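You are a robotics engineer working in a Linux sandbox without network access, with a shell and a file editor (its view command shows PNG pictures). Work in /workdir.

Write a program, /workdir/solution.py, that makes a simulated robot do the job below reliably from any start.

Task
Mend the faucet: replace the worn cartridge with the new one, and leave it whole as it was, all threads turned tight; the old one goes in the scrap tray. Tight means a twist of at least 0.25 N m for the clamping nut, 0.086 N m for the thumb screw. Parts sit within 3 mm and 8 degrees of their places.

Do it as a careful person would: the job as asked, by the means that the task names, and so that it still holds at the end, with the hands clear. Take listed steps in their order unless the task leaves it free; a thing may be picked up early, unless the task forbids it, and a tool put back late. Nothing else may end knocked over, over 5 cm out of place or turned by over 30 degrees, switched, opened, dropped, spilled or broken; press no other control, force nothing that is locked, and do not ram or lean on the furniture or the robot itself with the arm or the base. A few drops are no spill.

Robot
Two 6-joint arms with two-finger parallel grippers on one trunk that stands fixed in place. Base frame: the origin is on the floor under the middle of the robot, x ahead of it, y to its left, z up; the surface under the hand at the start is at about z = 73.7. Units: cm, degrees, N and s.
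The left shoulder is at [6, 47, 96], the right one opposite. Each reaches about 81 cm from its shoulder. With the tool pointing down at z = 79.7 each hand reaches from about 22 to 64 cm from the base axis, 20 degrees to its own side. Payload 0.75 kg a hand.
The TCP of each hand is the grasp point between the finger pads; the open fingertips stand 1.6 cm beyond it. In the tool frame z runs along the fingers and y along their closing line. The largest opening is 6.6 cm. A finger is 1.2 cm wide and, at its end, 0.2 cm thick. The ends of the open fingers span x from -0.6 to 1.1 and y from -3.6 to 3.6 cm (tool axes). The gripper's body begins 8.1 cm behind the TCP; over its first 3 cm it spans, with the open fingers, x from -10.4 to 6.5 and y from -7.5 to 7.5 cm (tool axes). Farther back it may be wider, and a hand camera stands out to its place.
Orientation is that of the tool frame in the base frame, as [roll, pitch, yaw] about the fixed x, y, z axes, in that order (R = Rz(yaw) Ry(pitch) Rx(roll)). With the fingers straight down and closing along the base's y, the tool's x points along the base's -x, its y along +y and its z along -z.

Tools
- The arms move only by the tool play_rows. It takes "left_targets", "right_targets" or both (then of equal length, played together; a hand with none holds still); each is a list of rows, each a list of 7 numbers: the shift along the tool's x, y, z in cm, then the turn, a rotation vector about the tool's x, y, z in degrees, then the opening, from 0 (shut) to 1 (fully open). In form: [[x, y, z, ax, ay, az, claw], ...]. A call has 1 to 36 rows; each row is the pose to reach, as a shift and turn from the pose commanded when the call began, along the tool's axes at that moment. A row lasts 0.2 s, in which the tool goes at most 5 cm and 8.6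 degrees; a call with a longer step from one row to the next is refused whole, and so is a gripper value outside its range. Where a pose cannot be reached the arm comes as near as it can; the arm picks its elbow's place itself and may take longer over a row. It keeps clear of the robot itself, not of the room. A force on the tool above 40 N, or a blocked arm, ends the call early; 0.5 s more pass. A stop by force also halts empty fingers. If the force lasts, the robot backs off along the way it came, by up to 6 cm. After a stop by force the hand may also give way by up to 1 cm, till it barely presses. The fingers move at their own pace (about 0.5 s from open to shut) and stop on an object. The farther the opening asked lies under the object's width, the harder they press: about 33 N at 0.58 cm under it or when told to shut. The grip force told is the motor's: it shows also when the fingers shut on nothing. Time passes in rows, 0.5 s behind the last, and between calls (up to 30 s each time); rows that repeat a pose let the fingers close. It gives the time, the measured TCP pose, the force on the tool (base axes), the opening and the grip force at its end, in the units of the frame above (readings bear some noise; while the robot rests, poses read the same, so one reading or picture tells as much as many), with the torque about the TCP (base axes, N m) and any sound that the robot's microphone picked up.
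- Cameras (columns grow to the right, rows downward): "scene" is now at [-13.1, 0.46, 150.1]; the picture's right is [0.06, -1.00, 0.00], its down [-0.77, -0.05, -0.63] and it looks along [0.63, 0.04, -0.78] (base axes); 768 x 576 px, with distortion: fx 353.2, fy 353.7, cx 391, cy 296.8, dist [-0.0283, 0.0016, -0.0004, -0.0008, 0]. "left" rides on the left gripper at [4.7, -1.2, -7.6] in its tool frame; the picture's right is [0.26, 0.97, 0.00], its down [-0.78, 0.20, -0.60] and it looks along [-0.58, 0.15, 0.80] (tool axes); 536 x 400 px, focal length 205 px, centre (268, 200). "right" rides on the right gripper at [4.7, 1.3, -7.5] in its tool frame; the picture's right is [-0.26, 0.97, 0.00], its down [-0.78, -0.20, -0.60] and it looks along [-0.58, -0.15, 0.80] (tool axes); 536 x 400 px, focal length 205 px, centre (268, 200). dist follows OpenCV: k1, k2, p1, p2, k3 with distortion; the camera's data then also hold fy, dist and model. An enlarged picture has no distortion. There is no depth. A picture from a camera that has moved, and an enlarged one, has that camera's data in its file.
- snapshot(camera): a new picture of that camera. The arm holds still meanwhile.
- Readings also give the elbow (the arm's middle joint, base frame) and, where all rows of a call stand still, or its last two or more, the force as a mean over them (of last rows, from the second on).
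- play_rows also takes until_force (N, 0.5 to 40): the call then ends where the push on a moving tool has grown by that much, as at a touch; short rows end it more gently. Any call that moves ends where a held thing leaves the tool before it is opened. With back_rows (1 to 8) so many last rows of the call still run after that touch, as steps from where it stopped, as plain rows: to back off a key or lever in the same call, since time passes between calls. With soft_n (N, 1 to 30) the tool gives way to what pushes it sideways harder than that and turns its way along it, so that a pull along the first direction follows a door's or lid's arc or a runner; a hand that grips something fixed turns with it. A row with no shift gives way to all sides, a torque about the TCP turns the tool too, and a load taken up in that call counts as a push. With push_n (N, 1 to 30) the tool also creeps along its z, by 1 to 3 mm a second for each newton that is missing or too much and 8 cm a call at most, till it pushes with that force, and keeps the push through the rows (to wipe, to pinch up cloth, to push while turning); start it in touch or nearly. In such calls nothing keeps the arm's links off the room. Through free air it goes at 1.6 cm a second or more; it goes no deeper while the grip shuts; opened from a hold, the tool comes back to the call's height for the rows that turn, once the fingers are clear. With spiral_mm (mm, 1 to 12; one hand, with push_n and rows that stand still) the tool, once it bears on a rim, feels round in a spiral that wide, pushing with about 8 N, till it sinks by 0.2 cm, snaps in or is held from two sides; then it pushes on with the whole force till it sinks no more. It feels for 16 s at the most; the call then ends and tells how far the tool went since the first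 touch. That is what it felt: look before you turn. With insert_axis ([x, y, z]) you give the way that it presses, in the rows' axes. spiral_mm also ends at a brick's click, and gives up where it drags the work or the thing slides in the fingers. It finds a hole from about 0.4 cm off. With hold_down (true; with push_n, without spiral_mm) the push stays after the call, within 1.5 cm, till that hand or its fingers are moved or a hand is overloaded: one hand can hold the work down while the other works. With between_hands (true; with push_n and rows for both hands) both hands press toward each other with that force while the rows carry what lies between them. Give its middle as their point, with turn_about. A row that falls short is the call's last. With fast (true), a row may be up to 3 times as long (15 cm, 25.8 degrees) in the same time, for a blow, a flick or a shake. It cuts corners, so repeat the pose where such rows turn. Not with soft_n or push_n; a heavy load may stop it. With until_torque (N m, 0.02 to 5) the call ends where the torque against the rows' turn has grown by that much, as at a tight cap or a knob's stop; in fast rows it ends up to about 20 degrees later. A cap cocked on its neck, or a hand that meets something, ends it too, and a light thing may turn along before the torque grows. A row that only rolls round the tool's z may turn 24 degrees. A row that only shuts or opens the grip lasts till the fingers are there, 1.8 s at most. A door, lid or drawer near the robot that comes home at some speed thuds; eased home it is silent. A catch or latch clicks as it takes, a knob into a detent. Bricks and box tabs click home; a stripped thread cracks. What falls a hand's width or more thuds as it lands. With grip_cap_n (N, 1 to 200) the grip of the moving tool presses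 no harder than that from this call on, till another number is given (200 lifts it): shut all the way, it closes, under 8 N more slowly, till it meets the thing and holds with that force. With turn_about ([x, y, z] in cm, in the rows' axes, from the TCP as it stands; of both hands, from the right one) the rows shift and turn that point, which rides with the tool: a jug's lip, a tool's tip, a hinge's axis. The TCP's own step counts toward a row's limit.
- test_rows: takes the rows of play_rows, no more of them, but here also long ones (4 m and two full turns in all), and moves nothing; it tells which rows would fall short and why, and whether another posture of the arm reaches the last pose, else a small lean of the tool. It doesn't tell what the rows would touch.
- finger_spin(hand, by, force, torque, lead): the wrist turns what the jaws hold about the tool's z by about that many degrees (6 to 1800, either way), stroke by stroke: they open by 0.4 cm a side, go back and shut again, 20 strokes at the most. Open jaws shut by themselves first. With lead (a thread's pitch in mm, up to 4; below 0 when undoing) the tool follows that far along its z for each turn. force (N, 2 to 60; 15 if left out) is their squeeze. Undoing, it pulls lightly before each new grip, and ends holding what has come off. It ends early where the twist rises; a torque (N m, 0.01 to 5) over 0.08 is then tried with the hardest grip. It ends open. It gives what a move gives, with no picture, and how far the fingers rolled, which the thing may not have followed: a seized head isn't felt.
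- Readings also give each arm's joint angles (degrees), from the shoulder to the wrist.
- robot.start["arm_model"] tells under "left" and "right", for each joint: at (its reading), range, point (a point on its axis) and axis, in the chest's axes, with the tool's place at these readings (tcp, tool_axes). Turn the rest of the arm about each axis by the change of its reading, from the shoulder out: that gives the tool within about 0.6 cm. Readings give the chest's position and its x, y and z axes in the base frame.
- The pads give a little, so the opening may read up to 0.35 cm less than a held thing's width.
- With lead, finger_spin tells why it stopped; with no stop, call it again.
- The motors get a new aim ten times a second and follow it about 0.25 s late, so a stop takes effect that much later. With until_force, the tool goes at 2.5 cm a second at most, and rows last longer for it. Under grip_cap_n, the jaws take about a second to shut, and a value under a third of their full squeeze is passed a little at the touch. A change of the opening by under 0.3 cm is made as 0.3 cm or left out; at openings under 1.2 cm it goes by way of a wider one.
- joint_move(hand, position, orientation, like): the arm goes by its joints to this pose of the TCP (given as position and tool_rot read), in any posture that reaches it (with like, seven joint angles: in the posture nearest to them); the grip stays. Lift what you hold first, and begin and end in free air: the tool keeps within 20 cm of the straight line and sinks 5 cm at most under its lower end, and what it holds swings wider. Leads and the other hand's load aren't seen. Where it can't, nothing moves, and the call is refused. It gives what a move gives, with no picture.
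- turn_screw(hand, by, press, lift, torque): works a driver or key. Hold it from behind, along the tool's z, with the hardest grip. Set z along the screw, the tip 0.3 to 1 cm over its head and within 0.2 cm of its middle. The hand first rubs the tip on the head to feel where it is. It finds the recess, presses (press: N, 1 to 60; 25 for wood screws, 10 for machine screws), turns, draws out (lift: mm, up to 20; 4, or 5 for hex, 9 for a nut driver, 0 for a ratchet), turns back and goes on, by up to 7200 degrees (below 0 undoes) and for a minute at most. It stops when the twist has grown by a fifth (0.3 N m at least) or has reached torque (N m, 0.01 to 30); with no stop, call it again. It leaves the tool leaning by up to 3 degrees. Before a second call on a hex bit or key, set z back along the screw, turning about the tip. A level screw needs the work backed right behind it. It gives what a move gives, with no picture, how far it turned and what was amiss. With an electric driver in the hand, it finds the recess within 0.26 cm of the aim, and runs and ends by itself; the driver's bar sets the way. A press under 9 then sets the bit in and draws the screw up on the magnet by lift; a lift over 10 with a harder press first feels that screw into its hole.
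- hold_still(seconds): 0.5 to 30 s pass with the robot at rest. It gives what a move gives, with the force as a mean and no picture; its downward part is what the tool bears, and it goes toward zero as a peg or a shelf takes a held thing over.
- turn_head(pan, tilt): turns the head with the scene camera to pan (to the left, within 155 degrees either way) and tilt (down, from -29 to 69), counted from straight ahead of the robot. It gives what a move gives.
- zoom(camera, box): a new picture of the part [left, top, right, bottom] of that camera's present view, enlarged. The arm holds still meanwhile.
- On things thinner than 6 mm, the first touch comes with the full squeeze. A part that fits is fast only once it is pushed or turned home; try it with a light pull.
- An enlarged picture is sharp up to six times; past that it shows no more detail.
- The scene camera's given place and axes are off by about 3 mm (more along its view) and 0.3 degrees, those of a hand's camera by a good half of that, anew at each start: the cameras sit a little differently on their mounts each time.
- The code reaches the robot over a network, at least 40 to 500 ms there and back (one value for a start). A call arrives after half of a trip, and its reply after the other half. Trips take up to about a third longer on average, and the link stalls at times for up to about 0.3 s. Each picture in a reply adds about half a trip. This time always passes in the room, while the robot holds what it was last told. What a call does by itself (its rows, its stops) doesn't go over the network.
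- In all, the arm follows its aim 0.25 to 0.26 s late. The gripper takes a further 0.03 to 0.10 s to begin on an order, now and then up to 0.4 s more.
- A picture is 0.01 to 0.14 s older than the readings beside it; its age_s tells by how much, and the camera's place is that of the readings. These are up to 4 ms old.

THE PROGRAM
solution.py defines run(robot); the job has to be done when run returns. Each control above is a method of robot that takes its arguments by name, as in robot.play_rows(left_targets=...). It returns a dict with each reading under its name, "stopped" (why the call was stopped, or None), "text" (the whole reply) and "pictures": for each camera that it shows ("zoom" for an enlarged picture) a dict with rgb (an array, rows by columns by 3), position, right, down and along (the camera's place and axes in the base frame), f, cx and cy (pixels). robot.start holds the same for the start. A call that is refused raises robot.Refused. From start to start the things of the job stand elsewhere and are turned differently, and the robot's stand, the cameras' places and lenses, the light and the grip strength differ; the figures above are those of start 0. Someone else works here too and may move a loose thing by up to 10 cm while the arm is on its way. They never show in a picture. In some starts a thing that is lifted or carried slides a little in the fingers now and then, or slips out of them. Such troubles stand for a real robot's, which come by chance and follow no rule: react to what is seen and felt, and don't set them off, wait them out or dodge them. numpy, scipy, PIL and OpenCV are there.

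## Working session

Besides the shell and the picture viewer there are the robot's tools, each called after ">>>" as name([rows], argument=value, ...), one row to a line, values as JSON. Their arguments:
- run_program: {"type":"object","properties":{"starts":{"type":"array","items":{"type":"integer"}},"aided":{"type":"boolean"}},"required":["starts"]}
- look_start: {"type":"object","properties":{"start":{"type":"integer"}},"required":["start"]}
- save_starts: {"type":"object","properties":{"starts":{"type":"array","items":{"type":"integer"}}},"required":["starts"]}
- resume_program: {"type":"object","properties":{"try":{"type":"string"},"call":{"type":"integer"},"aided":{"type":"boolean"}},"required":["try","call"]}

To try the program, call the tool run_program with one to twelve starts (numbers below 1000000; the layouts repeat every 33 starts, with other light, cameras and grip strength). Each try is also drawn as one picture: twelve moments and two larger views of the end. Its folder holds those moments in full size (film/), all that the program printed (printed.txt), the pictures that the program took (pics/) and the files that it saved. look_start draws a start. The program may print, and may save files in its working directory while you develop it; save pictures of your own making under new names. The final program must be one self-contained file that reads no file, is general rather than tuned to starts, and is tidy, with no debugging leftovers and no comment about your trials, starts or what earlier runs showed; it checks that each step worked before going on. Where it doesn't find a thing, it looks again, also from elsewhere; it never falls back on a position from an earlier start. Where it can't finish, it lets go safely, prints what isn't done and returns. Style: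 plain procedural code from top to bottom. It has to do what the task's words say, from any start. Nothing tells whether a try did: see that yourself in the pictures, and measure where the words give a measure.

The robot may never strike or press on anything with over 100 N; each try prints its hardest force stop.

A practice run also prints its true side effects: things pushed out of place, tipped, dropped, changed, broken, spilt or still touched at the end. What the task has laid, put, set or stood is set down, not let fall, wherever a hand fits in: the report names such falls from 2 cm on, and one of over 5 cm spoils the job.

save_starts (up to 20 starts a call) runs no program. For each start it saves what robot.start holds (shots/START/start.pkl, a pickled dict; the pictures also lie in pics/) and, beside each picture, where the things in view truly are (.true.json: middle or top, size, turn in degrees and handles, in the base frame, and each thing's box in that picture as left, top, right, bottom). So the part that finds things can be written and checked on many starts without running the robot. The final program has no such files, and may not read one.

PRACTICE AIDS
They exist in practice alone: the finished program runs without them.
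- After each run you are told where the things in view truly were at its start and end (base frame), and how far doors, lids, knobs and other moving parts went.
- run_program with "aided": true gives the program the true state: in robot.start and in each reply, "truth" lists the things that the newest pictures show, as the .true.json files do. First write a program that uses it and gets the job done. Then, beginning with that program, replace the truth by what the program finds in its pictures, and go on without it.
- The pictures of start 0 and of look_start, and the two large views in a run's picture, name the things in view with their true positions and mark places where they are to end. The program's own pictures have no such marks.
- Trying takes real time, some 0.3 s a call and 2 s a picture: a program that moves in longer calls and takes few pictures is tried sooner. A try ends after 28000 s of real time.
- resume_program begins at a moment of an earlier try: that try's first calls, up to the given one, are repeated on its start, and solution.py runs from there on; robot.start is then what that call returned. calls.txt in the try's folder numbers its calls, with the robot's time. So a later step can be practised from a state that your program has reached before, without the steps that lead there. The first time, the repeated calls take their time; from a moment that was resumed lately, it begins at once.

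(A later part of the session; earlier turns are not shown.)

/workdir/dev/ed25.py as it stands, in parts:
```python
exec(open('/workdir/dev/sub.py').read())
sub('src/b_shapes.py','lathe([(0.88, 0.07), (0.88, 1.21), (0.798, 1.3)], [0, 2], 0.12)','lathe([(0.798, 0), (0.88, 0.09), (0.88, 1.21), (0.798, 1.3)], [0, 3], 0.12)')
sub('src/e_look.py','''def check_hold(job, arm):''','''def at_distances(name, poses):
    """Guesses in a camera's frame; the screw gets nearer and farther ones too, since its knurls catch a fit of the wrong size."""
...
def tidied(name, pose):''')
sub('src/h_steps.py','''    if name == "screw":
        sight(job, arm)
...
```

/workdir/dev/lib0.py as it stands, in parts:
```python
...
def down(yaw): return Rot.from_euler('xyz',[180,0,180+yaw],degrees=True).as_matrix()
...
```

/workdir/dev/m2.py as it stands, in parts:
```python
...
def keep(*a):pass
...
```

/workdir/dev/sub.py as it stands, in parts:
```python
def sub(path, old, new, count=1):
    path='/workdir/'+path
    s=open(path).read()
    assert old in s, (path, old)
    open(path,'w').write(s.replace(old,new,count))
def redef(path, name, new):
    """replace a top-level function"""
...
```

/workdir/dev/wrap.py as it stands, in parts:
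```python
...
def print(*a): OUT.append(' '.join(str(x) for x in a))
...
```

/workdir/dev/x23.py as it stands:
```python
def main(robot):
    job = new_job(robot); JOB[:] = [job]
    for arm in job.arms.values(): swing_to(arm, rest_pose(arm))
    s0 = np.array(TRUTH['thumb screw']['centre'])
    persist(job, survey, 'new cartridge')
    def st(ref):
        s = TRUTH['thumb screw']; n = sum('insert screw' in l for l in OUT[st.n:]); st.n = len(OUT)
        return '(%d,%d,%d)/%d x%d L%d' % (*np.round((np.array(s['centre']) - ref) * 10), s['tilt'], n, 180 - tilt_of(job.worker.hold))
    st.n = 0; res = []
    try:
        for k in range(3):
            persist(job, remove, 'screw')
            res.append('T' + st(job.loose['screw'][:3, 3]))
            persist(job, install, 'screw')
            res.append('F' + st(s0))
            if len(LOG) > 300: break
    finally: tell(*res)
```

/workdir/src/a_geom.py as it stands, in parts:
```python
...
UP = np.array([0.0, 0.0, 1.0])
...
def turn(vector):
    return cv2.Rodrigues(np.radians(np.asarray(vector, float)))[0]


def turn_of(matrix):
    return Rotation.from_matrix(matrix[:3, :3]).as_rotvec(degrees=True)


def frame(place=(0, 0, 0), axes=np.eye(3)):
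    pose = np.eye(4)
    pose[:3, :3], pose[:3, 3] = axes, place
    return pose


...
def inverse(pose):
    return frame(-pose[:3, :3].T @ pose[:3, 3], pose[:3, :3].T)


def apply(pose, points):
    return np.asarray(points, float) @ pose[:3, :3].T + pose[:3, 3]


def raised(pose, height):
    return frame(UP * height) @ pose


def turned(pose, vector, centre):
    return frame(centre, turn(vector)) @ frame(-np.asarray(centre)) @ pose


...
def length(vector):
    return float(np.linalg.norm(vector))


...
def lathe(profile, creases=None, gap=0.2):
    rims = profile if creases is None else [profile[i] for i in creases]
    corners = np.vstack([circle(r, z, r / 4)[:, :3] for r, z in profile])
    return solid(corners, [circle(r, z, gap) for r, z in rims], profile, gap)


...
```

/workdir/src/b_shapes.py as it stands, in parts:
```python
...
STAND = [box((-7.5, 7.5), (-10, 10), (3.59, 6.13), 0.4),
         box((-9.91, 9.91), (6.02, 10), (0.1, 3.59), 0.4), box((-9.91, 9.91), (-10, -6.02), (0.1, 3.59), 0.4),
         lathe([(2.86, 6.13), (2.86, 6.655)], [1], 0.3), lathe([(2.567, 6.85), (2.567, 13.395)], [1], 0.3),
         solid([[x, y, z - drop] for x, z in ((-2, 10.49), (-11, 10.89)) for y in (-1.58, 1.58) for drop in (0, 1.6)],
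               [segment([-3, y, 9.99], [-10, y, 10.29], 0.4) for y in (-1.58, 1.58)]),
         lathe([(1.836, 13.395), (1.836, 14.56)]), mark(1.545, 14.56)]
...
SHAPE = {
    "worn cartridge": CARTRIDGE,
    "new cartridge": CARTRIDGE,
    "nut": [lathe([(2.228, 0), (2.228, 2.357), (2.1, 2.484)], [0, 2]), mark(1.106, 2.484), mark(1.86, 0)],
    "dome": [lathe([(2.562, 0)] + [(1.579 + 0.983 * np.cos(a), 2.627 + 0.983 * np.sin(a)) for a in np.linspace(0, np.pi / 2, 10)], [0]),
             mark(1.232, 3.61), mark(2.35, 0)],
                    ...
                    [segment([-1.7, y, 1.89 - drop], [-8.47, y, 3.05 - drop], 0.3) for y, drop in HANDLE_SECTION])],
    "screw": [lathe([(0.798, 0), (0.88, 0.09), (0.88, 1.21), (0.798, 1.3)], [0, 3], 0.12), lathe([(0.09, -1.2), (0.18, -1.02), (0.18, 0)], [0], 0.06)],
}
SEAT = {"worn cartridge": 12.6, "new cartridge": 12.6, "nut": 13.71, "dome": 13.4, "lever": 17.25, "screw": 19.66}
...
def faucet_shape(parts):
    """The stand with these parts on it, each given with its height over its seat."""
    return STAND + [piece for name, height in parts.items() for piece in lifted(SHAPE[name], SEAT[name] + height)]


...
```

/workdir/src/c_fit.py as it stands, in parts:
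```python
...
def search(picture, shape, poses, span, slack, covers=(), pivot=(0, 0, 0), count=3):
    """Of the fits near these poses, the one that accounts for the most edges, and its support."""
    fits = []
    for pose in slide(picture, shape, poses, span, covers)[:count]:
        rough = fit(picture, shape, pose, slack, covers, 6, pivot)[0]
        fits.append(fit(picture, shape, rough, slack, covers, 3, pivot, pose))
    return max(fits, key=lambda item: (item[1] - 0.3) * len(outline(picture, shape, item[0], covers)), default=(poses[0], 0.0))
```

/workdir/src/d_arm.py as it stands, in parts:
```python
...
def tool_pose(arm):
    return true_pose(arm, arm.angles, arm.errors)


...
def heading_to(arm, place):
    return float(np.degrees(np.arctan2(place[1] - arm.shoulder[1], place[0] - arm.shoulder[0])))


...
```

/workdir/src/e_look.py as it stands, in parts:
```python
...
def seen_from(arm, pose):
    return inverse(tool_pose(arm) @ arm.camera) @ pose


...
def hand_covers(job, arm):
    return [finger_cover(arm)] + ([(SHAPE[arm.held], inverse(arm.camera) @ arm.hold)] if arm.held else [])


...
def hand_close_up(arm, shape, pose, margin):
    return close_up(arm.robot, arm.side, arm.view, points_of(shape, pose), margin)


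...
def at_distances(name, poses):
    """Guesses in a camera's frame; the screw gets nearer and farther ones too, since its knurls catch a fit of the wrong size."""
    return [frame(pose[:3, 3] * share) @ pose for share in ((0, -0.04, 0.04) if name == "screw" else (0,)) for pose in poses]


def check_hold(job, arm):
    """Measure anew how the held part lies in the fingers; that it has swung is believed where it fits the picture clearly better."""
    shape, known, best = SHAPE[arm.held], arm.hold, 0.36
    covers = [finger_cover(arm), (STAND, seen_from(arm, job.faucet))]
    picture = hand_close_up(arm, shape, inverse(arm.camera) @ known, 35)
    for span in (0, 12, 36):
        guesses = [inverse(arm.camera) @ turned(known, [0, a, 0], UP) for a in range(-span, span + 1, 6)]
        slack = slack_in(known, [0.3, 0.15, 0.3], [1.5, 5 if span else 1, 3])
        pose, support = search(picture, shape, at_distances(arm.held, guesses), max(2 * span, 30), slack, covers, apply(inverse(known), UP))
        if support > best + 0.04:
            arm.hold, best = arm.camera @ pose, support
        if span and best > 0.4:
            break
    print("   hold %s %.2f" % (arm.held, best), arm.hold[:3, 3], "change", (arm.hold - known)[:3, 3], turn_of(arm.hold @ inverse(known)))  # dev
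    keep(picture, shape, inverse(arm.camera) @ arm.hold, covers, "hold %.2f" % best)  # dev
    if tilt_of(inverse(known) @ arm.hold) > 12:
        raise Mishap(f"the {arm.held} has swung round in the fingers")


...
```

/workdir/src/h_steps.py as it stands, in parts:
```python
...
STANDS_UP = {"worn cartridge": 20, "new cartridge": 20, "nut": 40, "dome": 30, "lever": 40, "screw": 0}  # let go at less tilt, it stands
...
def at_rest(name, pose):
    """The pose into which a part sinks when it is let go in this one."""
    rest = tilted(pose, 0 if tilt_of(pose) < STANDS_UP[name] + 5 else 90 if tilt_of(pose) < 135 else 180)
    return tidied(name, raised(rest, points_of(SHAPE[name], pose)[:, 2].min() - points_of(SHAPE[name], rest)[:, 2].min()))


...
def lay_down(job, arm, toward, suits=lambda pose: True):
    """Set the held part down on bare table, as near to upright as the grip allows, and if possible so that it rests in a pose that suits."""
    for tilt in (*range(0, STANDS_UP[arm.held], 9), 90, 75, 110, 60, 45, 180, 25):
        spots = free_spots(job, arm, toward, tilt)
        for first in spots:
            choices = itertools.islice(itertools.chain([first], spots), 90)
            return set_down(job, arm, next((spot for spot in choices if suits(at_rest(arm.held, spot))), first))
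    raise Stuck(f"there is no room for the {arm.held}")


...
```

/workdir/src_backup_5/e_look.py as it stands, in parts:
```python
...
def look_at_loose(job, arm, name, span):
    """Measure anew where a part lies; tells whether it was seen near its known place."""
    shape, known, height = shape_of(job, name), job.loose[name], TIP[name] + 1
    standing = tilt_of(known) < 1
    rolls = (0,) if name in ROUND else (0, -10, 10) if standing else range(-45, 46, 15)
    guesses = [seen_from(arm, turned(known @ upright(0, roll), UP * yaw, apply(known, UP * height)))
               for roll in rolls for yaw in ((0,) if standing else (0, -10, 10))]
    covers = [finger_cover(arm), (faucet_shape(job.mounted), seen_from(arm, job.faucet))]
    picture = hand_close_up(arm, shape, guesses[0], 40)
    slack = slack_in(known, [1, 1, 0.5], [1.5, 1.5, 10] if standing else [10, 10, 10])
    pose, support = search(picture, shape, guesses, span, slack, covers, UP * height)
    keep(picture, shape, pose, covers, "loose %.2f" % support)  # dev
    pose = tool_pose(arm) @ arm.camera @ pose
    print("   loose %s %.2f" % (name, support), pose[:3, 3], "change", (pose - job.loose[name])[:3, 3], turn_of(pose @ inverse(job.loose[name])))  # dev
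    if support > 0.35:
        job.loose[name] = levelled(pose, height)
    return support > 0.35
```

View /workdir/tmp/a.png

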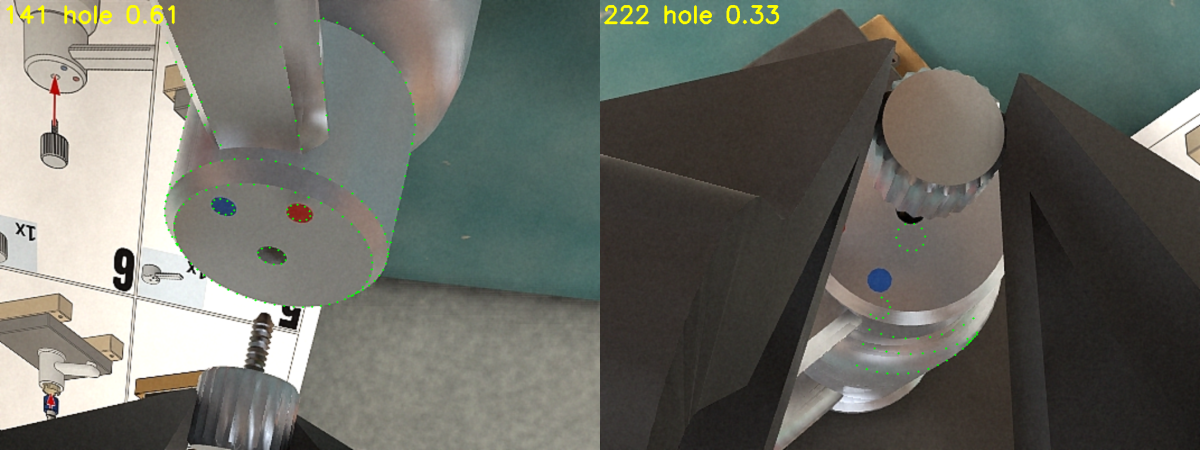

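```bash
cd /workdir && cat > dev/ed26.py <<'E'
exec(open('/workdir/dev/sub.py').read())
sub('src/b_shapes.py','''[lathe([(0.798, 0), (0.88, 0.09), (0.88, 1.21), (0.798, 1.3)], [0, 3], 0.12), lathe([(0.09, -1.2), (0.18, -1.02), (0.18, 0)], [0], 0.06)]''',
 '''[lathe([(0.808, 0), (0.905, 0.1), (0.905, 1.215), (0.808, 1.315)], [0, 3], 0.12),
              lathe([(0.09, -1.21), (0.182, -1.03), (0.182, 0)], [0], 0.06)]''')
sub('src/e_look.py','(STAND, seen_from(arm, job.faucet))]','(faucet_shape(job.mounted), seen_from(arm, job.faucet))]')
sub('src/e_look.py','''        pose, support = search(picture, shape, at_distances(arm.held, guesses), max(2 * span, 30), slack, covers, apply(inverse(known), UP))
        if support > best + 0.04:''','''        pose, support = search(picture, shape, at_distances(arm.held, guesses), max(2 * span, 30), slack, covers, pinched)
        if support > best + 0.04 and abs(apply(arm.camera @ pose, pinched)[1]) < 0.45:''')
sub('src/e_look.py','''    shape, known, best = SHAPE[arm.held], arm.hold, 0.36
''','''    shape, known, best = SHAPE[arm.held], arm.hold, 0.36
    pinched = apply(inverse(known), UP)
''')
sub('src/h_steps.py','''    for tilt in (*range(0, STANDS_UP[arm.held], 9), 90, 75, 110, 60, 45, 180, 25):
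''','''    def suits_well(spot):
        outward = turn([0, 0, heading_to(arm, spot[:3, 3])])[:, 0]
        return all(suits(frame(outward * margin) @ at_rest(arm.held, spot)) for margin in (0, 2))

    for tilt in (*range(0, STANDS_UP[arm.held], 9), 90, 75, 110, 60, 45, 180, 25):
''')
sub('src/h_steps.py','next((spot for spot in choices if suits(at_rest(arm.held, spot))), first)','next(filter(suits_well, choices), first)')
E
python3 dev/ed26.py && python3 dev/mk.py dev/x23.py; grep -h "   hold " runs/046_start*/dev.txt | python3 -c "
import sys,re,numpy as np
Y=[]
for l in sys.stdin:
    m=re.findall(r'\[([^\]]*)\]',l); Y.append((abs(float(m[1].split()[1])),l.strip()))
for y in sorted(Y)[-8:]: print(y[1])
print(len(Y))"
```

```text
hold lever 0.46 [-0.42  0.22  1.03] change [-0.07  0.15  0.2 ] [-1.14 -0.32 -0.35]
hold lever 0.49 [-0.37  0.08  0.85] change [ 0.1  -0.15 -0.45] [2.14 1.28 0.52]
hold screw 0.55 [1.57 0.1  1.74] change [ 0.14  0.17 -0.05] [-1.7   0.96  1.97]
hold worn cartridge 0.61 [ 3.96 -0.09  5.36] change [-0.08 -0.17  0.12] [ 1.8  -1.81 -0.62]
hold lever 0.47 [0.04 0.3  0.89] change [-0.04  0.23  0.3 ] [-3.46  7.02 -2.34]
hold nut 0.81 [1.   0.12 2.26] change [-0.09  0.25  0.06] [-1.12 -0.22 -0.92]
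hold lever 0.50 [ 0.82 -0.32  3.29] change [ 0.75 -0.33  1.25] [4.44 9.84 0.19]
hold lever 0.70 [0.08 0.04 3.63] change [-0.73  0.36  0.34] [ -5.84 -12.54  -0.1 ]
243
```

>>> run_program(starts=[3,37,4,48,39,24,27,32], aided=true)

```text
start 3: the program ran to its end; ended at 441 s after 234 calls; force stops 0; side effects: none; picture: runs/052_start3/film.png
truly, at the start (base frame, cm): new cartridge middle [27.0, -1.5, 76.4], turned 69.0 degrees; faucet lever middle [36.6, 14.0, 91.9], turned -47.0 degrees; dome shroud middle [39.1, 16.3, 88.3], turned -47.0 degrees; thumb screw middle [39.1, 16.3, 92.9], turned -47.0 degrees; scrap top [59.3, -8.6, 73.5], turned 43.0 degrees; leaflet middle [64.6, 18.7, 86.4], turned -57.0 degrees
truly, at the end (base frame, cm): new cartridge middle [27.0, -1.5, 76.4], turned 69.0 degrees; faucet lever middle [36.6, 14.0, 91.7], turned -47.0 degrees; dome shroud middle [39.1, 16.3, 88.3], turned -47.0 degrees; thumb screw middle [39.1, 16.3, 93.1], turned -148.0 degrees; scrap top [59.3, -8.6, 73.5], turned 43.0 degrees
T(-9,2,1)/90 x0 L38 F(0,0,2)/0 x1 L55 T(-10,2,1)/90 x0 L38 F(0,0,2)/0 x1 L55 T(-9,4,-2)/90 x0 L38 F(0,0,2)/0 x1 L50
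calls 234 pictures 50 real 339 s

start 37: the program ran to its end; ended at 363 s after 238 calls; force stops 0; side effects: none; picture: runs/052_start37/film.png
truly, at the start (base frame, cm): new cartridge middle [41.3, 20.2, 76.9], turned -55.0 degrees; faucet lever middle [31.0, 30.9, 92.3], turned -81.0 degrees; dome shroud middle [34.2, 31.5, 88.7], turned -81.0 degrees; thumb screw middle [34.2, 31.5, 93.3], turned -81.0 degrees; scrap top [36.3, 3.7, 74.0], turned -101.0 degrees; humidity dial middle [55.0, -50.3, 72.6], turned to 0.0 degrees (shut 0.0, open 180.0); dehumidifier switch middle [51.0, -27.7, 72.8], turned to -0.0 degrees (shut 0.0, open 50.0); leaflet middle [55.6, 25.1, 86.8], turned -80.0 degrees; drilled block middle [16.4, 48.9, 74.7], turned -81.0 degrees
truly, at the end (base frame, cm): new cartridge middle [41.3, 20.2, 76.9], turned -55.0 degrees; faucet lever middle [30.9, 30.9, 92.2], turned -81.0 degrees; dome shroud middle [34.2, 31.5, 88.7], turned -81.0 degrees; thumb screw middle [34.2, 31.5, 93.5], turned 36.0 degrees; scrap top [36.3, 3.7, 74.0], turned -101.0 degrees; leaflet middle [55.6, 25.1, 86.8], turned -80.0 degrees
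truly, parts that move: humidity dial turns from 0 (shut) to 180 (open) degrees: 0 at the start, 0 to 0 on the way, 0 at the end; dehumidifier switch turns from 0 (shut) to 50 (open) degrees: -0 at the start, -0 to -0 on the way, -0 at the end
T(0,5,10)/90 x0 L38 F(0,0,2)/0 x1 L54 T(0,7,11)/90 x0 L34 F(0,0,2)/0 x1 L55 T(-1,7,9)/90 x0 L37 F(0,0,2)/0 x1 L55
calls 238 pictures 50 real 297 s

start 4: the program ran to its end; ended at 520 s after 332 calls; force stops 0; side effects: none; picture: runs/052_start4/film.png
truly, at the start (base frame, cm): new cartridge middle [43.4, -14.9, 76.5], turned -100.0 degrees; faucet lever middle [43.8, 0.0, 92.0], turned -126.0 degrees; dome shroud middle [46.5, -2.0, 88.4], turned -126.0 degrees; thumb screw middle [46.5, -2.0, 93.0], turned -126.0 degrees; scrap top [28.3, -23.1, 73.6], turned -146.0 degrees; scrap tray middle [28.3, -23.1, 74.6], turned -146.0 degrees; leaflet middle [57.1, -21.5, 86.5], turned -125.0 degrees
truly, at the end (base frame, cm): new cartridge middle [43.4, -14.9, 76.5], turned -100.0 degrees; faucet lever middle [43.8, 0.0, 91.8], turned -126.0 degrees; dome shroud middle [46.5, -2.0, 88.4], turned -126.0 degrees; thumb screw middle [46.5, -1.9, 93.2], turned -152.0 degrees; scrap top [28.3, -23.1, 73.6], turned -146.0 degrees; scrap tray middle [28.3, -23.1, 74.6], turned -146.0 degrees
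T(-1,0,5)/90 x0 L37 F(0,0,2)/0 x1 L55 T(1,0,5)/90 x0 L37 F(0,0,2)/0 x1 L55 T(12,0,0)/90 x0 L38 F(0,1,2)/0 x7 L53
calls 332 pictures 62 real 441 s

start 48: the program ran to its end; ended at 520 s after 345 calls; force stops 0; side effects: none; picture: runs/052_start48/film.png
truly, at the start (base frame, cm): new cartridge middle [48.9, -7.7, 78.0], turned -68.0 degrees; faucet lever middle [52.4, 8.0, 93.4], turned -121.0 degrees; dome shroud middle [55.3, 6.3, 89.8], turned -121.0 degrees; thumb screw middle [55.3, 6.3, 94.4], turned -121.0 degrees; scrap top [36.3, -15.3, 75.1], turned 27.0 degrees; scrap tray middle [36.3, -15.3, 76.1], turned 27.0 degrees; leaflet middle [61.0, -24.6, 88.0], turned -134.0 degrees
truly, at the end (base frame, cm): new cartridge middle [48.9, -7.7, 78.0], turned -68.0 degrees; faucet lever middle [52.4, 8.0, 93.3], turned -121.0 degrees; dome shroud middle [55.3, 6.3, 89.8], turned -121.0 degrees; thumb screw middle [55.3, 6.3, 94.6], turned 137.0 degrees; scrap top [36.3, -15.3, 75.1], turned 27.0 degrees; dehumidifier switch middle [30.4, -49.9, 73.9], turned to -0.0 degrees (shut 0.0, open 50.0); humidity dial middle [19.2, -70.0, 73.7], turned to 0.0 degrees (shut 0.0, open 180.0); drilled block middle [52.6, 31.1, 75.8], turned -121.0 degrees
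truly, parts that move: dehumidifier switch turns from 0 (shut) to 50 (open) degrees: -0 at the start, -0 to -0 on the way, -0 at the end; humidity dial turns from 0 (shut) to 180 (open) degrees: 0 at the start, 0 to 0 on the way, 0 at the end
[146] MISHAP the screw has swung round in the fingers
[307] NO FIT screw
T(4,7,6)/90 x0 L38 F(0,0,2)/0 x1 L55 T(7,9,6)/90 x0 L37 F(0,0,2)/0 x13 L50
calls 345 pictures 70 real 445 s

start 39: the program ran to its end; ended at 446 s after 282 calls; force stops 0; side effects: none; picture: runs/052_start39/film.png
truly, at the start (base frame, cm): new cartridge middle [38.8, -5.7, 77.2], turned 153.0 degrees; faucet lever middle [41.8, 6.2, 92.7], turned -104.0 degrees; dome shroud middle [45.0, 5.4, 89.1], turned -104.0 degrees; thumb screw middle [45.0, 5.4, 93.6], turned -104.0 degrees; scrap top [32.6, -18.7, 74.3], turned -52.0 degrees; scrap tray middle [32.6, -18.7, 75.3], turned -52.0 degrees; drilled block middle [35.4, 28.5, 75.0], turned -104.0 degrees
truly, at the end (base frame, cm): new cartridge middle [38.8, -5.7, 77.2], turned 153.0 degrees; faucet lever middle [41.7, 6.2, 92.5], turned -104.0 degrees; dome shroud middle [45.0, 5.4, 89.1], turned -104.0 degrees; thumb screw middle [45.0, 5.4, 93.9], turned -76.0 degrees; scrap top [32.6, -18.7, 74.3], turned -52.0 degrees; dehumidifier switch middle [37.1, -55.6, 73.1], turned to -0.0 degrees (shut 0.0, open 50.0); drilled block middle [35.4, 28.5, 75.0], turned -104.0 degrees
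truly, parts that move: dehumidifier switch turns from 0 (shut) to 50 (open) degrees: -0 at the start, -0 to -0 on the way, -0 at the end
T(2,-2,7)/90 x0 L38 F(0,0,3)/0 x1 L55 T(4,-3,7)/90 x0 L36 F(0,0,3)/0 x1 L55 T(1,-1,7)/90 x0 L37 F(0,0,3)/0 x1 L55
calls 282 pictures 50 real 354 s

start 24: the program ran to its end; ended at 408 s after 240 calls; force stops 0; side effects: none; picture: runs/052_start24/film.png
truly, at the start (base frame, cm): new cartridge middle [34.2, -6.4, 77.8], turned 149.0 degrees; faucet lever middle [37.1, 9.8, 93.2], turned -82.0 degrees; dome shroud middle [40.4, 10.2, 89.6], turned -82.0 degrees; thumb screw middle [40.4, 10.2, 94.2], turned -82.0 degrees; scrap top [42.9, -21.7, 74.9], turned 8.0 degrees; drilled block middle [22.8, 28.0, 75.6], turned -82.0 degrees; scrap tray middle [42.9, -21.7, 75.9], turned 8.0 degrees
truly, at the end (base frame, cm): new cartridge middle [34.2, -6.4, 77.8], turned 149.0 degrees; faucet lever middle [37.1, 9.7, 93.1], turned -82.0 degrees; dome shroud middle [40.4, 10.2, 89.6], turned -82.0 degrees; thumb screw middle [40.4, 10.2, 94.4], turned 14.0 degrees; scrap top [42.9, -21.7, 74.9], turned 8.0 degrees; drilled block middle [22.8, 28.0, 75.6], turned -82.0 degrees; scrap tray middle [42.9, -21.7, 75.9], turned 8.0 degrees
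T(-1,-4,3)/90 x0 L37 F(0,0,2)/0 x1 L55 T(-1,-4,3)/90 x0 L37 F(0,0,2)/0 x1 L55 T(-3,-1,3)/90 x0 L38 F(0,0,2)/0 x1 L55
calls 240 pictures 50 real 323 s

start 27: the program ran to its end; ended at 432 s after 252 calls; force stops 0; side effects: none; picture: runs/052_start27/film.png
truly, at the start (base frame, cm): new cartridge middle [43.1, -11.7, 76.5], turned 33.0 degrees; faucet lever middle [37.3, 10.3, 92.0], turned -56.0 degrees; dome shroud middle [40.1, 12.2, 88.4], turned -56.0 degrees; thumb screw middle [40.1, 12.2, 92.9], turned -56.0 degrees; scrap top [53.5, -7.5, 73.6], turned 137.0 degrees; drilled block middle [16.4, 20.3, 74.3], turned -56.0 degrees
truly, at the end (base frame, cm): new cartridge middle [43.1, -11.7, 76.5], turned 33.0 degrees; faucet lever middle [37.3, 10.3, 91.8], turned -56.0 degrees; dome shroud middle [40.1, 12.2, 88.4], turned -56.0 degrees; thumb screw middle [40.1, 12.2, 93.2], turned -113.0 degrees; scrap top [53.5, -7.5, 73.6], turned 137.0 degrees
T(4,-1,3)/90 x0 L38 F(0,0,3)/0 x1 L49 T(3,-2,4)/90 x0 L37 F(0,0,3)/0 x1 L58 T(2,-2,4)/90 x0 L37 F(0,0,3)/0 x3 L49
calls 252 pictures 54 real 342 s

start 32: the program ran to its end; ended at 398 s after 239 calls; force stops 0; side effects: none; picture: runs/052_start32/film.png
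truly, at the start (base frame, cm): new cartridge middle [44.0, -3.5, 77.2], turned -154.0 degrees; faucet lever middle [37.8, 13.2, 92.6], turned -96.0 degrees; dome shroud middle [41.1, 12.9, 89.0], turned -96.0 degrees; thumb screw middle [41.1, 12.9, 93.6], turned -96.0 degrees; scrap top [31.5, -15.3, 74.3], turned -82.0 degrees; scrap tray middle [31.5, -15.3, 75.3], turned -82.0 degrees; drilled block middle [28.1, 34.3, 75.0], turned -96.0 degrees; leaflet middle [63.3, -10.5, 87.1], turned -94.0 degrees
truly, at the end (base frame, cm): new cartridge middle [44.0, -3.5, 77.2], turned -154.0 degrees; faucet lever middle [37.7, 13.2, 92.5], turned -96.0 degrees; dome shroud middle [41.1, 12.9, 89.0], turned -96.0 degrees; thumb screw middle [41.1, 12.9, 93.8], turned 177.0 degrees; scrap top [31.5, -15.3, 74.3], turned -82.0 degrees; drilled block middle [28.1, 34.3, 75.0], turned -96.0 degrees; dehumidifier switch middle [42.5, -48.5, 73.1], turned to -0.0 degrees (shut 0.0, open 50.0)
truly, parts that move: dehumidifier switch turns from 0 (shut) to 50 (open) degrees: -0 at the start, -0 to -0 on the way, -0 at the end
[117] MISHAP the screw slipped out of the fingers
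T(6,7,6)/90 x0 L37 F(0,0,2)/0 x1 L60 T(5,5,8)/90 x0 L38 F(0,0,2)/0 x1 L55 T(3,6,9)/90 x0 L37 F(0,0,2)/0 x1 L54
calls 239 pictures 51 real 319 s
```

```bash
cd /workdir && grep -B8 -A3 -m1 "MISHAP" runs/052_start48/dev.txt | cut -c1-150; echo; tac runs/052_start48/dev.txt | grep -B0 -A400 "NO FIT" | tac | tail -75 | grep -v "down" | head -28 | cut -c1-150; echo; grep -B8 -A3 -m1 "MISHAP" runs/052_start32/dev.txt | cut -c1-150; echo; tail -62 runs/052_start4/dev.txt | head -24 | cut -c1-150
```

```text
   hold screw 0.84 [-0.78  0.01  2.03] change [-0.01  0.11  0.02] [0.17 0.01 0.44]
     true thumb screw [65.0, 40.4, 78.3] -158.0 89 [77.2, 79.3]
   hold screw 0.59 [-0.74  0.02  2.13] change [0.04 0.01 0.1 ] [-0.02  3.91 -0.03]
   hole 0.68 [-0.53  0.1  -0.09] [-1.23  1.69 -0.21]
      down 0 0 [0.1  0.01 1.26] [5.5, -7.5, 9.7] [54.6, 6.4, 95.6]
      down 0 0 [0.38 0.05 1.2 ] [6.9, -10.2, 11.6] [54.7, 6.4, 95.6]
   hold screw 0.78 [-0.89  0.01  1.86] change [-0.15 -0.01 -0.27] [  0.11 -13.9    0.06]
Trying again: the screw has swung round in the fingers
[146] MISHAP the screw has swung round in the fingers
== checkpoint 146 install screw
   hold screw 0.79 [-0.85 -0.01  1.79] change [ 0.04 -0.02 -0.07] [ 0.3  -0.29  0.38]
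   hole 0.33 [-0.56 -0.17 -0.16] [-3.38  0.16 -0.16]

   loose screw 0.67 [65.12 40.   74.94] change [ 0.21  0.48 -0.1 ] [ 0.42 -1.07 -0.42]
   loose screw 0.72 [65.12 39.99 74.96] change [ 0.   -0.01  0.03] [ 0.06 -0.02 -0.26]
[203] grasp screw t 351.1 [64.46 41.68 75.88] z [ 15.69 -37.41] yaw -67.3 F [-15.14, -2.55, 5.84] T [-0.03, -0.03, 0.15] w 1.65 31.1
   hold screw 0.84 [-0.65  0.    1.97] change [-0.01  0.05  0.04] [-0.09  0.04  0.02]
     true thumb screw [65.4, 40.5, 78.3] -155.0 90 [77.2, 79.3]
   hold screw 0.57 [-0.57 -0.04  1.87] change [ 0.08 -0.05 -0.09] [0.72 0.46 0.66]
   hole 0.62 [-0.57  0.07 -0.17] [ 0.14  2.22 -0.27]
   hold screw 0.63 [-0.64 -0.01  1.96] change [-0.07  0.03  0.08] [-0.36 -0.24 -0.29]
   insert screw 0 1.48
     true thumb screw [54.7, 6.2, 95.6] 177.0 1 [94.3, 96.9]
   hold screw 0.58 [-0.66 -0.02  2.01] change [-0.02 -0.    0.05] [0.45 0.36 0.39]
   settle 6 [-0.07  0.05 -0.22]
   hold screw 0.60 [-0.65 -0.    1.99] change [ 0.01  0.02 -0.02] [-0.6  -0.19 -0.59]
   insert screw 1 1.48
     true thumb screw [54.7, 6.3, 95.6] 177.0 1 [94.3, 96.9]
   hold screw 0.57 [-0.65 -0.01  1.99] change [-0. -0. -0.] [ 0.15 -0.    0.15]
   hold screw 0.58 [-0.65  0.    1.99] change [0.   0.01 0.  ] [-0.3  -0.02 -0.28]
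   insert screw 2 1.45
     true thumb screw [54.7, 6.4, 95.6] 177.0 0 [94.4, 96.9]
   hold screw 0.58 [-0.65 -0.01  2.  ] change [-0.   -0.01  0.  ] [0.39 0.1  0.39]
   hold screw 0.60 [-0.64 -0.    1.99] change [ 0.    0.01 -0.01] [-0.3  -0.08 -0.3 ]
   insert screw 3 1.47
     true thumb screw [54.8, 6.2, 95.6] 177.0 1 [94.3, 96.9]
   hold screw 0.55 [-0.65 -0.01  1.99] change [-0.   -0.01  0.  ] [0.34 0.01 0.32]
   hold screw 0.61 [-0.64 -0.01  1.99] change [0. 0. 0.] [-0.09 -0.05 -0.09]
   insert screw 4 1.43
     true thumb screw [54.5, 6.2, 95.6] 177.0 1 [94.3, 96.9]
   hold screw 0.59 [-0.66  0.    2.03] change [-0.01  0.01  0.04] [-0.06  0.23 -0.15]

   seat screw 0.61 [0.01 0.02 0.31] [ 0.68  0.74 -0.03] [0.6  0.6  0.6  0.6  0.6  0.2  0.17 0.16 0.16 0.11 0.1  0.1  0.01 0.01 0.05 0.06]
     true thumb screw [41.1, 12.9, 93.8] 177.0 0 [92.6, 95.1]
== checkpoint 109 remove screw
strokes screw 0 -129 51
   sight 0.63 [-0.03 -0.    0.06 -0.07  0.06 -0.09] [-0.02 -0.    0.05 -0.05  0.04 -0.07]
[115] grasp screw t 201.2 [40.79 12.35 95.05] z [-0.06  0.01] yaw -134.9 F [-3.95, 3.91, 2.7] T [-0.08, -0.35, -0.03] w 1.66 33.2
   [116] play_rows stopped in row 14 (left hand): the held thing left the tool; the commanded pose is now the []
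Trying again: the screw slipped out of the fingers
[117] MISHAP the screw slipped out of the fingers
== checkpoint 117 remove screw
strokes screw 0 -129 51
   sight 0.63 [-0.02 -0.    0.    0.04 -0.01  0.04] [-0.01 -0.    0.    0.03 -0.01  0.04]

   hold screw 0.61 [ 0.91 -0.01  2.13] change [ 0. -0. -0.] [ 0.2  -0.09 -0.17]
      down 0 0 [ 0.16 -0.17  0.45] [-3.8, -0.1, 5.8] [31.9, -37.2, 74.3]
      down 0 0 [ 0.27 -0.12  0.26] [-6.8, -4.0, 14.9] [31.9, -37.2, 74.1]
      down 0 0 [ 0.33 -0.1   0.16] [-5.4, -1.9, 15.0] [32.0, -37.2, 74.1]
set down screw [ 31.83 -37.1   74.03] over 0.1580489980411386 tilt 75.2823832730335
     true thumb screw [32.0, -37.2, 74.1] 163.0 77 [72.8, 75.5]
== checkpoint 249 install screw
   loose screw 0.68 [ 32.83 -37.08  73.99] change [ 1.01  0.03 -0.09] [ 0.28 -1.54  0.42]
   settle 2 [ 0.44 -0.09  0.04]
   loose screw 0.62 [ 32.84 -37.09  74.12] change [ 0.01 -0.01  0.13] [ 0.06 -0.01 -0.19]
[260] grasp screw t 436.3 [ 33.43 -38.65  74.85] z [-12.96  34.38] yaw -68.7 F [4.24, -0.7, 3.05] T [0.22, 0.19, 0.19] w 1.63 32.0
   hold screw 0.65 [ 0.84 -0.02  1.68] change [ 0.03 -0.03  0.05] [ 0.16  0.09 -0.04]
     true thumb screw [32.8, -37.2, 77.1] 22.0 90 [75.9, 78.4]
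   hold screw 0.75 [ 0.84 -0.06  1.68] change [ 0.   -0.05 -0.  ] [ 0.79  0.02 -0.43]
   hole 0.62 [-0.01  0.03 -0.02] [ 0.02 -2.78 -1.51]
      down 0 0 [0.02 0.03 1.07] [1.2, -0.6, 5.6] [46.4, -1.8, 94.1]
      down 0 0 [0.13 0.08 1.05] [-0.4, -3.0, 10.5] [46.5, -1.7, 94.0]
   hold screw 0.80 [ 0.87 -0.02  1.63] change [ 0.02  0.04 -0.05] [-0.77  0.24  0.28]
   insert screw 0 1.06
     true thumb screw [46.5, -1.7, 94.0] -150.0 1 [92.8, 95.3]
   hold screw 0.84 [ 0.85 -0.02  1.66] change [-0.02 -0.    0.04] [-0.25 -0.14 -0.11]
      down 0 0 [0.08 0.05 1.06] [1.0, -1.0, 6.7] [46.5, -1.8, 94.0]
      down 0 0 [0.13 0.09 1.04] [0.6, -2.8, 9.8] [46.5, -1.7, 94.0]
   hold screw 0.82 [ 0.86 -0.02  1.64] change [ 0.01  0.   -0.03] [-0.2   0.54 -0.09]
```

```bash
cd /workdir && cat > dev/ed27.py <<'E'
exec(open('/workdir/dev/sub.py').read())
redef('src/e_look.py','aim_at_hole','''
def aim_at_hole(job, arm, target):
    """The screw's target, shifted to the hole in the lever, which droops while it is loose; from the side, the hand's camera sees it.

    The aim is a little short, because a leaning hand slides forward when it bears down.
    """
    tool, shape, hole = tool_pose(arm), SHAPE["lever"], UP * (SEAT["screw"] - SEAT["lever"])
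    lever = seen_from(arm, raised(job.faucet, SEAT["lever"]) @ turned(np.eye(4), [0, -3, 0], UP * 0.55))
    if inverse(lever)[2, 3] < 10:
        picture = hand_close_up(arm, shape[:1], lever, 30)
        pose, support = search(picture, shape, [lever], 40, [0.5, 0.5, 0.5, 3, 3, 3], hand_covers(job, arm), hole)
        keep(picture, shape, pose, hand_covers(job, arm), "hole %.2f" % support)  # dev
        print("   hole %.2f" % support, (tool @ arm.camera)[:3, :3] @ (apply(pose, hole) - apply(lever, hole)), turn_of(inverse(lever) @ pose))  # dev
        if support > 0.45 and length(apply(pose, hole) - apply(lever, hole)) < 0.8:
            lever = pose
    return frame(apply(tool @ arm.camera @ lever, hole) - target[:3, 3] - tool[:3, 2] * [0.12, 0.12, 0]) @ target
''')
E
python3 dev/ed27.py && cp -r src src_backup_7 && cat dev/x8.py && python3 dev/mk.py dev/x8.py
```

```text
def main(robot):
    real_run(robot)
```

>>> run_program(starts=[43,44,45,46,47,49,50,51,4,48], aided=true)

```text
start 43: the program ran to its end; ended at 1129 s after 581 calls; force stops 0; side effects: none; picture: runs/053_start43/film.png
truly, at the start (base frame, cm): new cartridge middle [32.3, -13.7, 77.9], turned -71.0 degrees; faucet lever middle [39.3, 5.2, 93.4], turned -102.0 degrees; dome shroud middle [42.5, 4.5, 89.8], turned -102.0 degrees; thumb screw middle [42.5, 4.5, 94.4], turned -102.0 degrees; scrap top [34.0, -26.4, 75.0], turned -12.0 degrees; scrap tray middle [34.0, -26.4, 76.0], turned -12.0 degrees; leaflet middle [59.5, -15.4, 87.9], turned -101.0 degrees
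truly, at the end (base frame, cm): faucet lever middle [39.3, 5.2, 93.4], turned -102.0 degrees; dome shroud middle [42.5, 4.5, 89.8], turned -99.0 degrees; thumb screw middle [42.5, 4.5, 94.4], turned 63.0 degrees; worn cartridge middle [34.4, -26.4, 78.3], turned -104.0 degrees; scrap top [34.0, -26.4, 75.0], turned -12.0 degrees; dehumidifier switch middle [37.3, -56.8, 73.9], turned to -0.0 degrees (shut 0.0, open 50.0); drilled block middle [31.9, 27.1, 75.7], turned -102.0 degrees; scrap tray middle [34.0, -26.4, 76.0], turned -12.0 degrees
truly, parts that move: dehumidifier switch turns from 0 (shut) to 50 (open) degrees: -0 at the start, -0 to -0 on the way, -0 at the end
calls 581 pictures 83 real 1015 s

start 44: the program ran to its end; ended at 440 s after 269 calls; force stops 0; side effects: none; picture: runs/053_start44/film.png
truly, at the start (base frame, cm): new cartridge middle [43.6, -4.9, 77.3], turned 54.0 degrees; faucet lever middle [37.2, 12.5, 92.8], turned -89.0 degrees; dome shroud middle [40.5, 12.6, 89.2], turned -89.0 degrees; thumb screw middle [40.5, 12.6, 93.8], turned -89.0 degrees; scrap top [39.0, -19.4, 74.4], turned 1.0 degrees; drilled block middle [25.2, 32.4, 75.1], turned -89.0 degrees; scrap tray middle [39.0, -19.4, 75.4], turned 1.0 degrees; leaflet middle [62.8, -5.3, 87.3], turned -102.0 degrees
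truly, at the end (base frame, cm): new cartridge middle [43.6, -4.9, 77.3], turned 54.0 degrees; faucet lever middle [50.8, 36.1, 75.6], turned -109.0 degrees; clamping nut middle [50.9, 47.1, 75.3], turned 159.0 degrees; dome shroud middle [37.3, 41.2, 75.8], turned -61.0 degrees; thumb screw middle [43.6, 33.9, 74.9], turned 100.0 degrees; worn cartridge middle [76.5, 30.6, 77.4], turned -76.0 degrees; scrap top [39.0, -19.4, 74.4], turned 1.0 degrees; drilled block middle [25.2, 32.4, 75.1], turned -89.0 degrees; dehumidifier switch middle [48.8, -48.3, 73.3], turned to -0.0 degrees (shut 0.0, open 50.0)
truly, parts that move: dehumidifier switch turns from 0 (shut) to 50 (open) degrees: -0 at the start, -0 to -0 on the way, -0 at the end
[224] MISHAP something holds the hand up
[224] MISHAP the worn cartridge lies out of reach
[229] MISHAP the worn cartridge lies out of reach
[233] MISHAP the worn cartridge lies out of reach
[237] MISHAP the worn cartridge lies out of reach
[241] MISHAP the worn cartridge lies out of reach
[245] MISHAP the worn cartridge lies out of reach
[249] MISHAP the worn cartridge lies out of reach
[253] MISHAP the worn cartridge lies out of reach
[257] MISHAP the worn cartridge lies out of reach
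[261] MISHAP the worn cartridge lies out of reach
[265] MISHAP the worn cartridge lies out of reach
[269] MISHAP the worn cartridge lies out of reach
STUCK too many tries failed
calls 269 pictures 63 real 423 s

start 45: the program ran to its end; ended at 1052 s after 543 calls; force stops 0; side effects: none; picture: runs/053_start45/film.png
truly, at the start (base frame, cm): new cartridge middle [47.5, -0.9, 77.0], turned -134.0 degrees; faucet lever middle [44.9, 19.4, 92.4], turned -92.0 degrees; dome shroud middle [48.2, 19.3, 88.8], turned -92.0 degrees; thumb screw middle [48.2, 19.3, 93.4], turned -92.0 degrees; scrap top [45.2, -12.6, 74.1], turned -2.0 degrees; drilled block middle [33.8, 39.8, 74.8], turned -92.0 degrees; scrap tray middle [45.2, -12.6, 75.1], turned -2.0 degrees
truly, at the end (base frame, cm): faucet lever middle [44.8, 19.3, 92.4], turned -90.0 degrees; dome shroud middle [48.2, 19.3, 88.8], turned -89.0 degrees; thumb screw middle [48.2, 19.3, 93.4], turned 156.0 degrees; worn cartridge middle [44.4, -12.6, 77.4], turned -150.0 degrees; scrap top [45.2, -12.6, 74.1], turned -2.0 degrees; drilled block middle [33.8, 39.8, 74.8], turned -92.0 degrees; dehumidifier switch middle [53.7, -41.9, 72.9], turned to -0.0 degrees (shut 0.0, open 50.0)
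truly, parts that move: dehumidifier switch turns from 0 (shut) to 50 (open) degrees: -0 at the start, -0 to -0 on the way, -0 at the end
[292] MISHAP the nut slipped out of the fingers
calls 543 pictures 78 real 942 s

start 46: the program ran to its end; ended at 1042 s after 597 calls; force stops 0; side effects: none; picture: runs/053_start46/film.png
truly, at the start (base frame, cm): new cartridge middle [40.7, -5.2, 76.4], turned -124.0 degrees; faucet lever middle [39.2, 8.2, 91.9], turned -94.0 degrees; dome shroud middle [42.6, 8.0, 88.3], turned -94.0 degrees; thumb screw middle [42.6, 8.0, 92.9], turned -94.0 degrees; scrap top [38.5, -23.8, 73.5], turned -4.0 degrees; drilled block middle [28.9, 28.9, 74.2], turned -94.0 degrees; scrap tray middle [38.5, -23.8, 74.5], turned -4.0 degrees
truly, at the end (base frame, cm): faucet lever middle [39.2, 8.1, 91.9], turned -93.0 degrees; dome shroud middle [42.6, 8.0, 88.3], turned -90.0 degrees; thumb screw middle [42.6, 8.0, 92.9], turned -24.0 degrees; worn cartridge middle [39.1, -23.9, 76.8], turned 164.0 degrees; scrap top [38.5, -23.8, 73.5], turned -4.0 degrees; drilled block middle [28.9, 28.9, 74.2], turned -94.0 degrees; dehumidifier switch middle [46.1, -53.4, 72.4], turned to -0.0 degrees (shut 0.0, open 50.0); scrap tray middle [38.5, -23.8, 74.5], turned -4.0 degrees
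truly, parts that move: dehumidifier switch turns from 0 (shut) to 50 (open) degrees: -0 at the start, -0 to -0 on the way, -0 at the end
calls 597 pictures 83 real 944 s

start 47: the program ran to its end; ended at 1032 s after 574 calls; force stops 0; side effects: none; picture: runs/053_start47/film.png
truly, at the start (base frame, cm): new cartridge middle [31.8, 7.9, 77.6], turned 157.0 degrees; faucet lever middle [45.6, 18.2, 93.0], turned -100.0 degrees; dome shroud middle [48.9, 17.7, 89.4], turned -100.0 degrees; thumb screw middle [48.9, 17.7, 94.0], turned -100.0 degrees; scrap top [46.6, -3.3, 74.7], turned 142.0 degrees; drilled block middle [37.7, 40.0, 75.4], turned -100.0 degrees; scrap tray middle [46.6, -3.3, 75.7], turned 142.0 degrees
truly, at the end (base frame, cm): faucet lever middle [45.5, 18.0, 93.0], turned -96.0 degrees; dome shroud middle [48.9, 17.7, 89.4], turned -140.0 degrees; thumb screw middle [48.9, 17.7, 94.0], turned -71.0 degrees; worn cartridge middle [46.6, -3.1, 78.0], turned 150.0 degrees; scrap top [46.6, -3.3, 74.7], turned 142.0 degrees; drilled block middle [37.7, 40.0, 75.4], turned -100.0 degrees; humidity dial middle [41.8, -66.4, 73.3], turned to 0.0 degrees (shut 0.0, open 180.0)
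truly, parts that move: dehumidifier switch turns from 0 (shut) to 50 (open) degrees: -0 at the start, -0 to -0 on the way, -0 at the end; humidity dial turns from 0 (shut) to 180 (open) degrees: 0 at the start, 0 to 0 on the way, 0 at the end
calls 574 pictures 82 real 919 s

start 49: the program ran to its end; ended at 1020 s after 542 calls; force stops 0; side effects: none; picture: runs/053_start49/film.png
truly, at the start (base frame, cm): new cartridge middle [31.7, 16.3, 76.8], turned 18.0 degrees; faucet lever middle [42.5, 16.4, 92.2], turned -101.0 degrees; dome shroud middle [45.7, 15.7, 88.6], turned -101.0 degrees; thumb screw middle [45.7, 15.7, 93.2], turned -101.0 degrees; scrap top [46.5, -4.7, 73.9], turned -77.0 degrees; drilled block middle [34.9, 38.3, 74.6], turned -101.0 degrees; scrap tray middle [46.5, -4.7, 74.9], turned -77.0 degrees
truly, at the end (base frame, cm): faucet lever middle [42.5, 16.4, 92.2], turned -102.0 degrees; dome shroud middle [45.7, 15.7, 88.6], turned -78.0 degrees; thumb screw middle [45.7, 15.7, 93.2], turned -73.0 degrees; worn cartridge middle [46.4, -5.5, 77.2], turned -135.0 degrees; scrap top [46.5, -4.7, 73.9], turned -77.0 degrees; drilled block middle [34.9, 38.3, 74.6], turned -101.0 degrees; dehumidifier switch middle [41.2, -45.5, 72.7], turned to -0.0 degrees (shut 0.0, open 50.0); humidity dial middle [37.3, -68.2, 72.5], turned to 0.0 degrees (shut 0.0, open 180.0)
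truly, parts that move: dehumidifier switch turns from 0 (shut) to 50 (open) degrees: -0 at the start, -0 to -0 on the way, -0 at the end; humidity dial turns from 0 (shut) to 180 (open) degrees: 0 at the start, 0 to 0 on the way, 0 at the end
calls 542 pictures 75 real 940 s

start 50: the program ran to its end; ended at 1067 s after 515 calls; force stops 0; side effects: none; picture: runs/053_start50/film.png
truly, at the start (base frame, cm): new cartridge middle [29.7, 4.7, 76.7], turned 178.0 degrees; faucet lever middle [40.3, 14.1, 92.2], turned -90.0 degrees; dome shroud middle [43.7, 14.1, 88.6], turned -90.0 degrees; thumb screw middle [43.7, 14.1, 93.1], turned -90.0 degrees; scrap top [41.5, -17.9, 73.8], turned 0.0 degrees; drilled block middle [28.8, 34.2, 74.5], turned -90.0 degrees; scrap tray middle [41.5, -17.9, 74.8], turned 0.0 degrees; leaflet middle [63.2, -9.6, 86.7], turned -96.0 degrees
truly, at the end (base frame, cm): faucet lever middle [40.3, 14.0, 92.2], turned -89.0 degrees; dome shroud middle [43.7, 14.1, 88.6], turned -109.0 degrees; thumb screw middle [43.7, 14.1, 93.1], turned 177.0 degrees; worn cartridge middle [41.2, -18.2, 77.1], turned -45.0 degrees; scrap top [41.5, -17.9, 73.8], turned 0.0 degrees; drilled block middle [28.8, 34.2, 74.5], turned -90.0 degrees
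truly, parts that move: dehumidifier switch turns from 0 (shut) to 50 (open) degrees: -0 at the start, -0 to -0 on the way, -0 at the end
calls 515 pictures 80 real 931 s

start 51: the program ran to its end; ended at 806 s after 468 calls; force stops 0; side effects: none; picture: runs/053_start51/film.png
truly, at the start (base frame, cm): new cartridge middle [27.0, 10.7, 78.3], turned -34.0 degrees; faucet lever middle [38.2, 19.5, 93.7], turned -93.0 degrees; dome shroud middle [41.5, 19.4, 90.1], turned -92.0 degrees; thumb screw middle [41.5, 19.4, 94.7], turned -92.0 degrees; scrap top [32.7, -9.5, 75.4], turned -171.0 degrees; scrap tray middle [32.7, -9.5, 76.4], turned -171.0 degrees; drilled block middle [27.4, 40.0, 76.1], turned -92.0 degrees; leaflet middle [65.8, -5.7, 88.3], turned -88.0 degrees
truly, at the end (base frame, cm): faucet lever middle [38.2, 19.5, 93.7], turned -93.0 degrees; dome shroud middle [41.5, 19.4, 90.1], turned -110.0 degrees; thumb screw middle [41.5, 19.4, 94.7], turned -2.0 degrees; worn cartridge middle [33.2, -9.6, 78.7], turned -163.0 degrees; scrap top [32.7, -9.5, 75.4], turned -171.0 degrees; drilled block middle [27.4, 40.0, 76.1], turned -92.0 degrees; humidity dial middle [45.9, -64.9, 74.0], turned to 0.0 degrees (shut 0.0, open 180.0)
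truly, parts that move: dehumidifier switch turns from 0 (shut) to 50 (open) degrees: -0 at the start, -0 to -0 on the way, -0 at the end; humidity dial turns from 0 (shut) to 180 (open) degrees: 0 at the start, 0 to 0 on the way, 0 at the end
calls 468 pictures 76 real 777 s

start 4: the program ran to its end; ended at 1292 s after 754 calls; force stops 0; side effects: none; picture: runs/053_start4/film.png
truly, at the start (base frame, cm): new cartridge middle [43.4, -14.9, 76.5], turned -100.0 degrees; faucet lever middle [43.8, 0.0, 92.0], turned -126.0 degrees; dome shroud middle [46.5, -2.0, 88.4], turned -126.0 degrees; thumb screw middle [46.5, -2.0, 93.0], turned -126.0 degrees; scrap top [28.3, -23.1, 73.6], turned -146.0 degrees; scrap tray middle [28.3, -23.1, 74.6], turned -146.0 degrees; leaflet middle [57.1, -21.5, 86.5], turned -125.0 degrees
truly, at the end (base frame, cm): faucet lever middle [43.7, 0.1, 92.0], turned -126.0 degrees; dome shroud middle [46.5, -2.0, 88.4], turned -112.0 degrees; thumb screw middle [46.5, -2.0, 93.0], turned 58.0 degrees; worn cartridge middle [28.9, -23.4, 77.0], turned -90.0 degrees; scrap top [28.3, -23.1, 73.6], turned -146.0 degrees; scrap tray middle [28.3, -23.1, 74.6], turned -146.0 degrees
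calls 754 pictures 82 real 1192 s

start 48: the program ran to its end; ended at 1373 s after 784 calls; force stops 0; side effects: none; picture: runs/053_start48/film.png
truly, at the start (base frame, cm): new cartridge middle [48.9, -7.7, 78.0], turned -68.0 degrees; faucet lever middle [52.4, 8.0, 93.4], turned -121.0 degrees; dome shroud middle [55.3, 6.3, 89.8], turned -121.0 degrees; thumb screw middle [55.3, 6.3, 94.4], turned -121.0 degrees; scrap top [36.3, -15.3, 75.1], turned 27.0 degrees; scrap tray middle [36.3, -15.3, 76.1], turned 27.0 degrees; leaflet middle [61.0, -24.6, 88.0], turned -134.0 degrees
truly, at the end (base frame, cm): faucet lever middle [52.3, 7.9, 93.4], turned -118.0 degrees; dome shroud middle [55.3, 6.3, 89.8], turned -119.0 degrees; thumb screw middle [55.3, 6.3, 94.4], turned 25.0 degrees; worn cartridge middle [36.2, -15.2, 78.4], turned -150.0 degrees; scrap top [36.3, -15.3, 75.1], turned 27.0 degrees; dehumidifier switch middle [30.4, -49.9, 73.9], turned to -0.0 degrees (shut 0.0, open 50.0)
truly, parts that move: dehumidifier switch turns from 0 (shut) to 50 (open) degrees: -0 at the start, -0 to -0 on the way, -0 at the end; humidity dial turns from 0 (shut) to 180 (open) degrees: 0 at the start, 0 to 0 on the way, 0 at the end
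calls 784 pictures 84 real 1272 s
```

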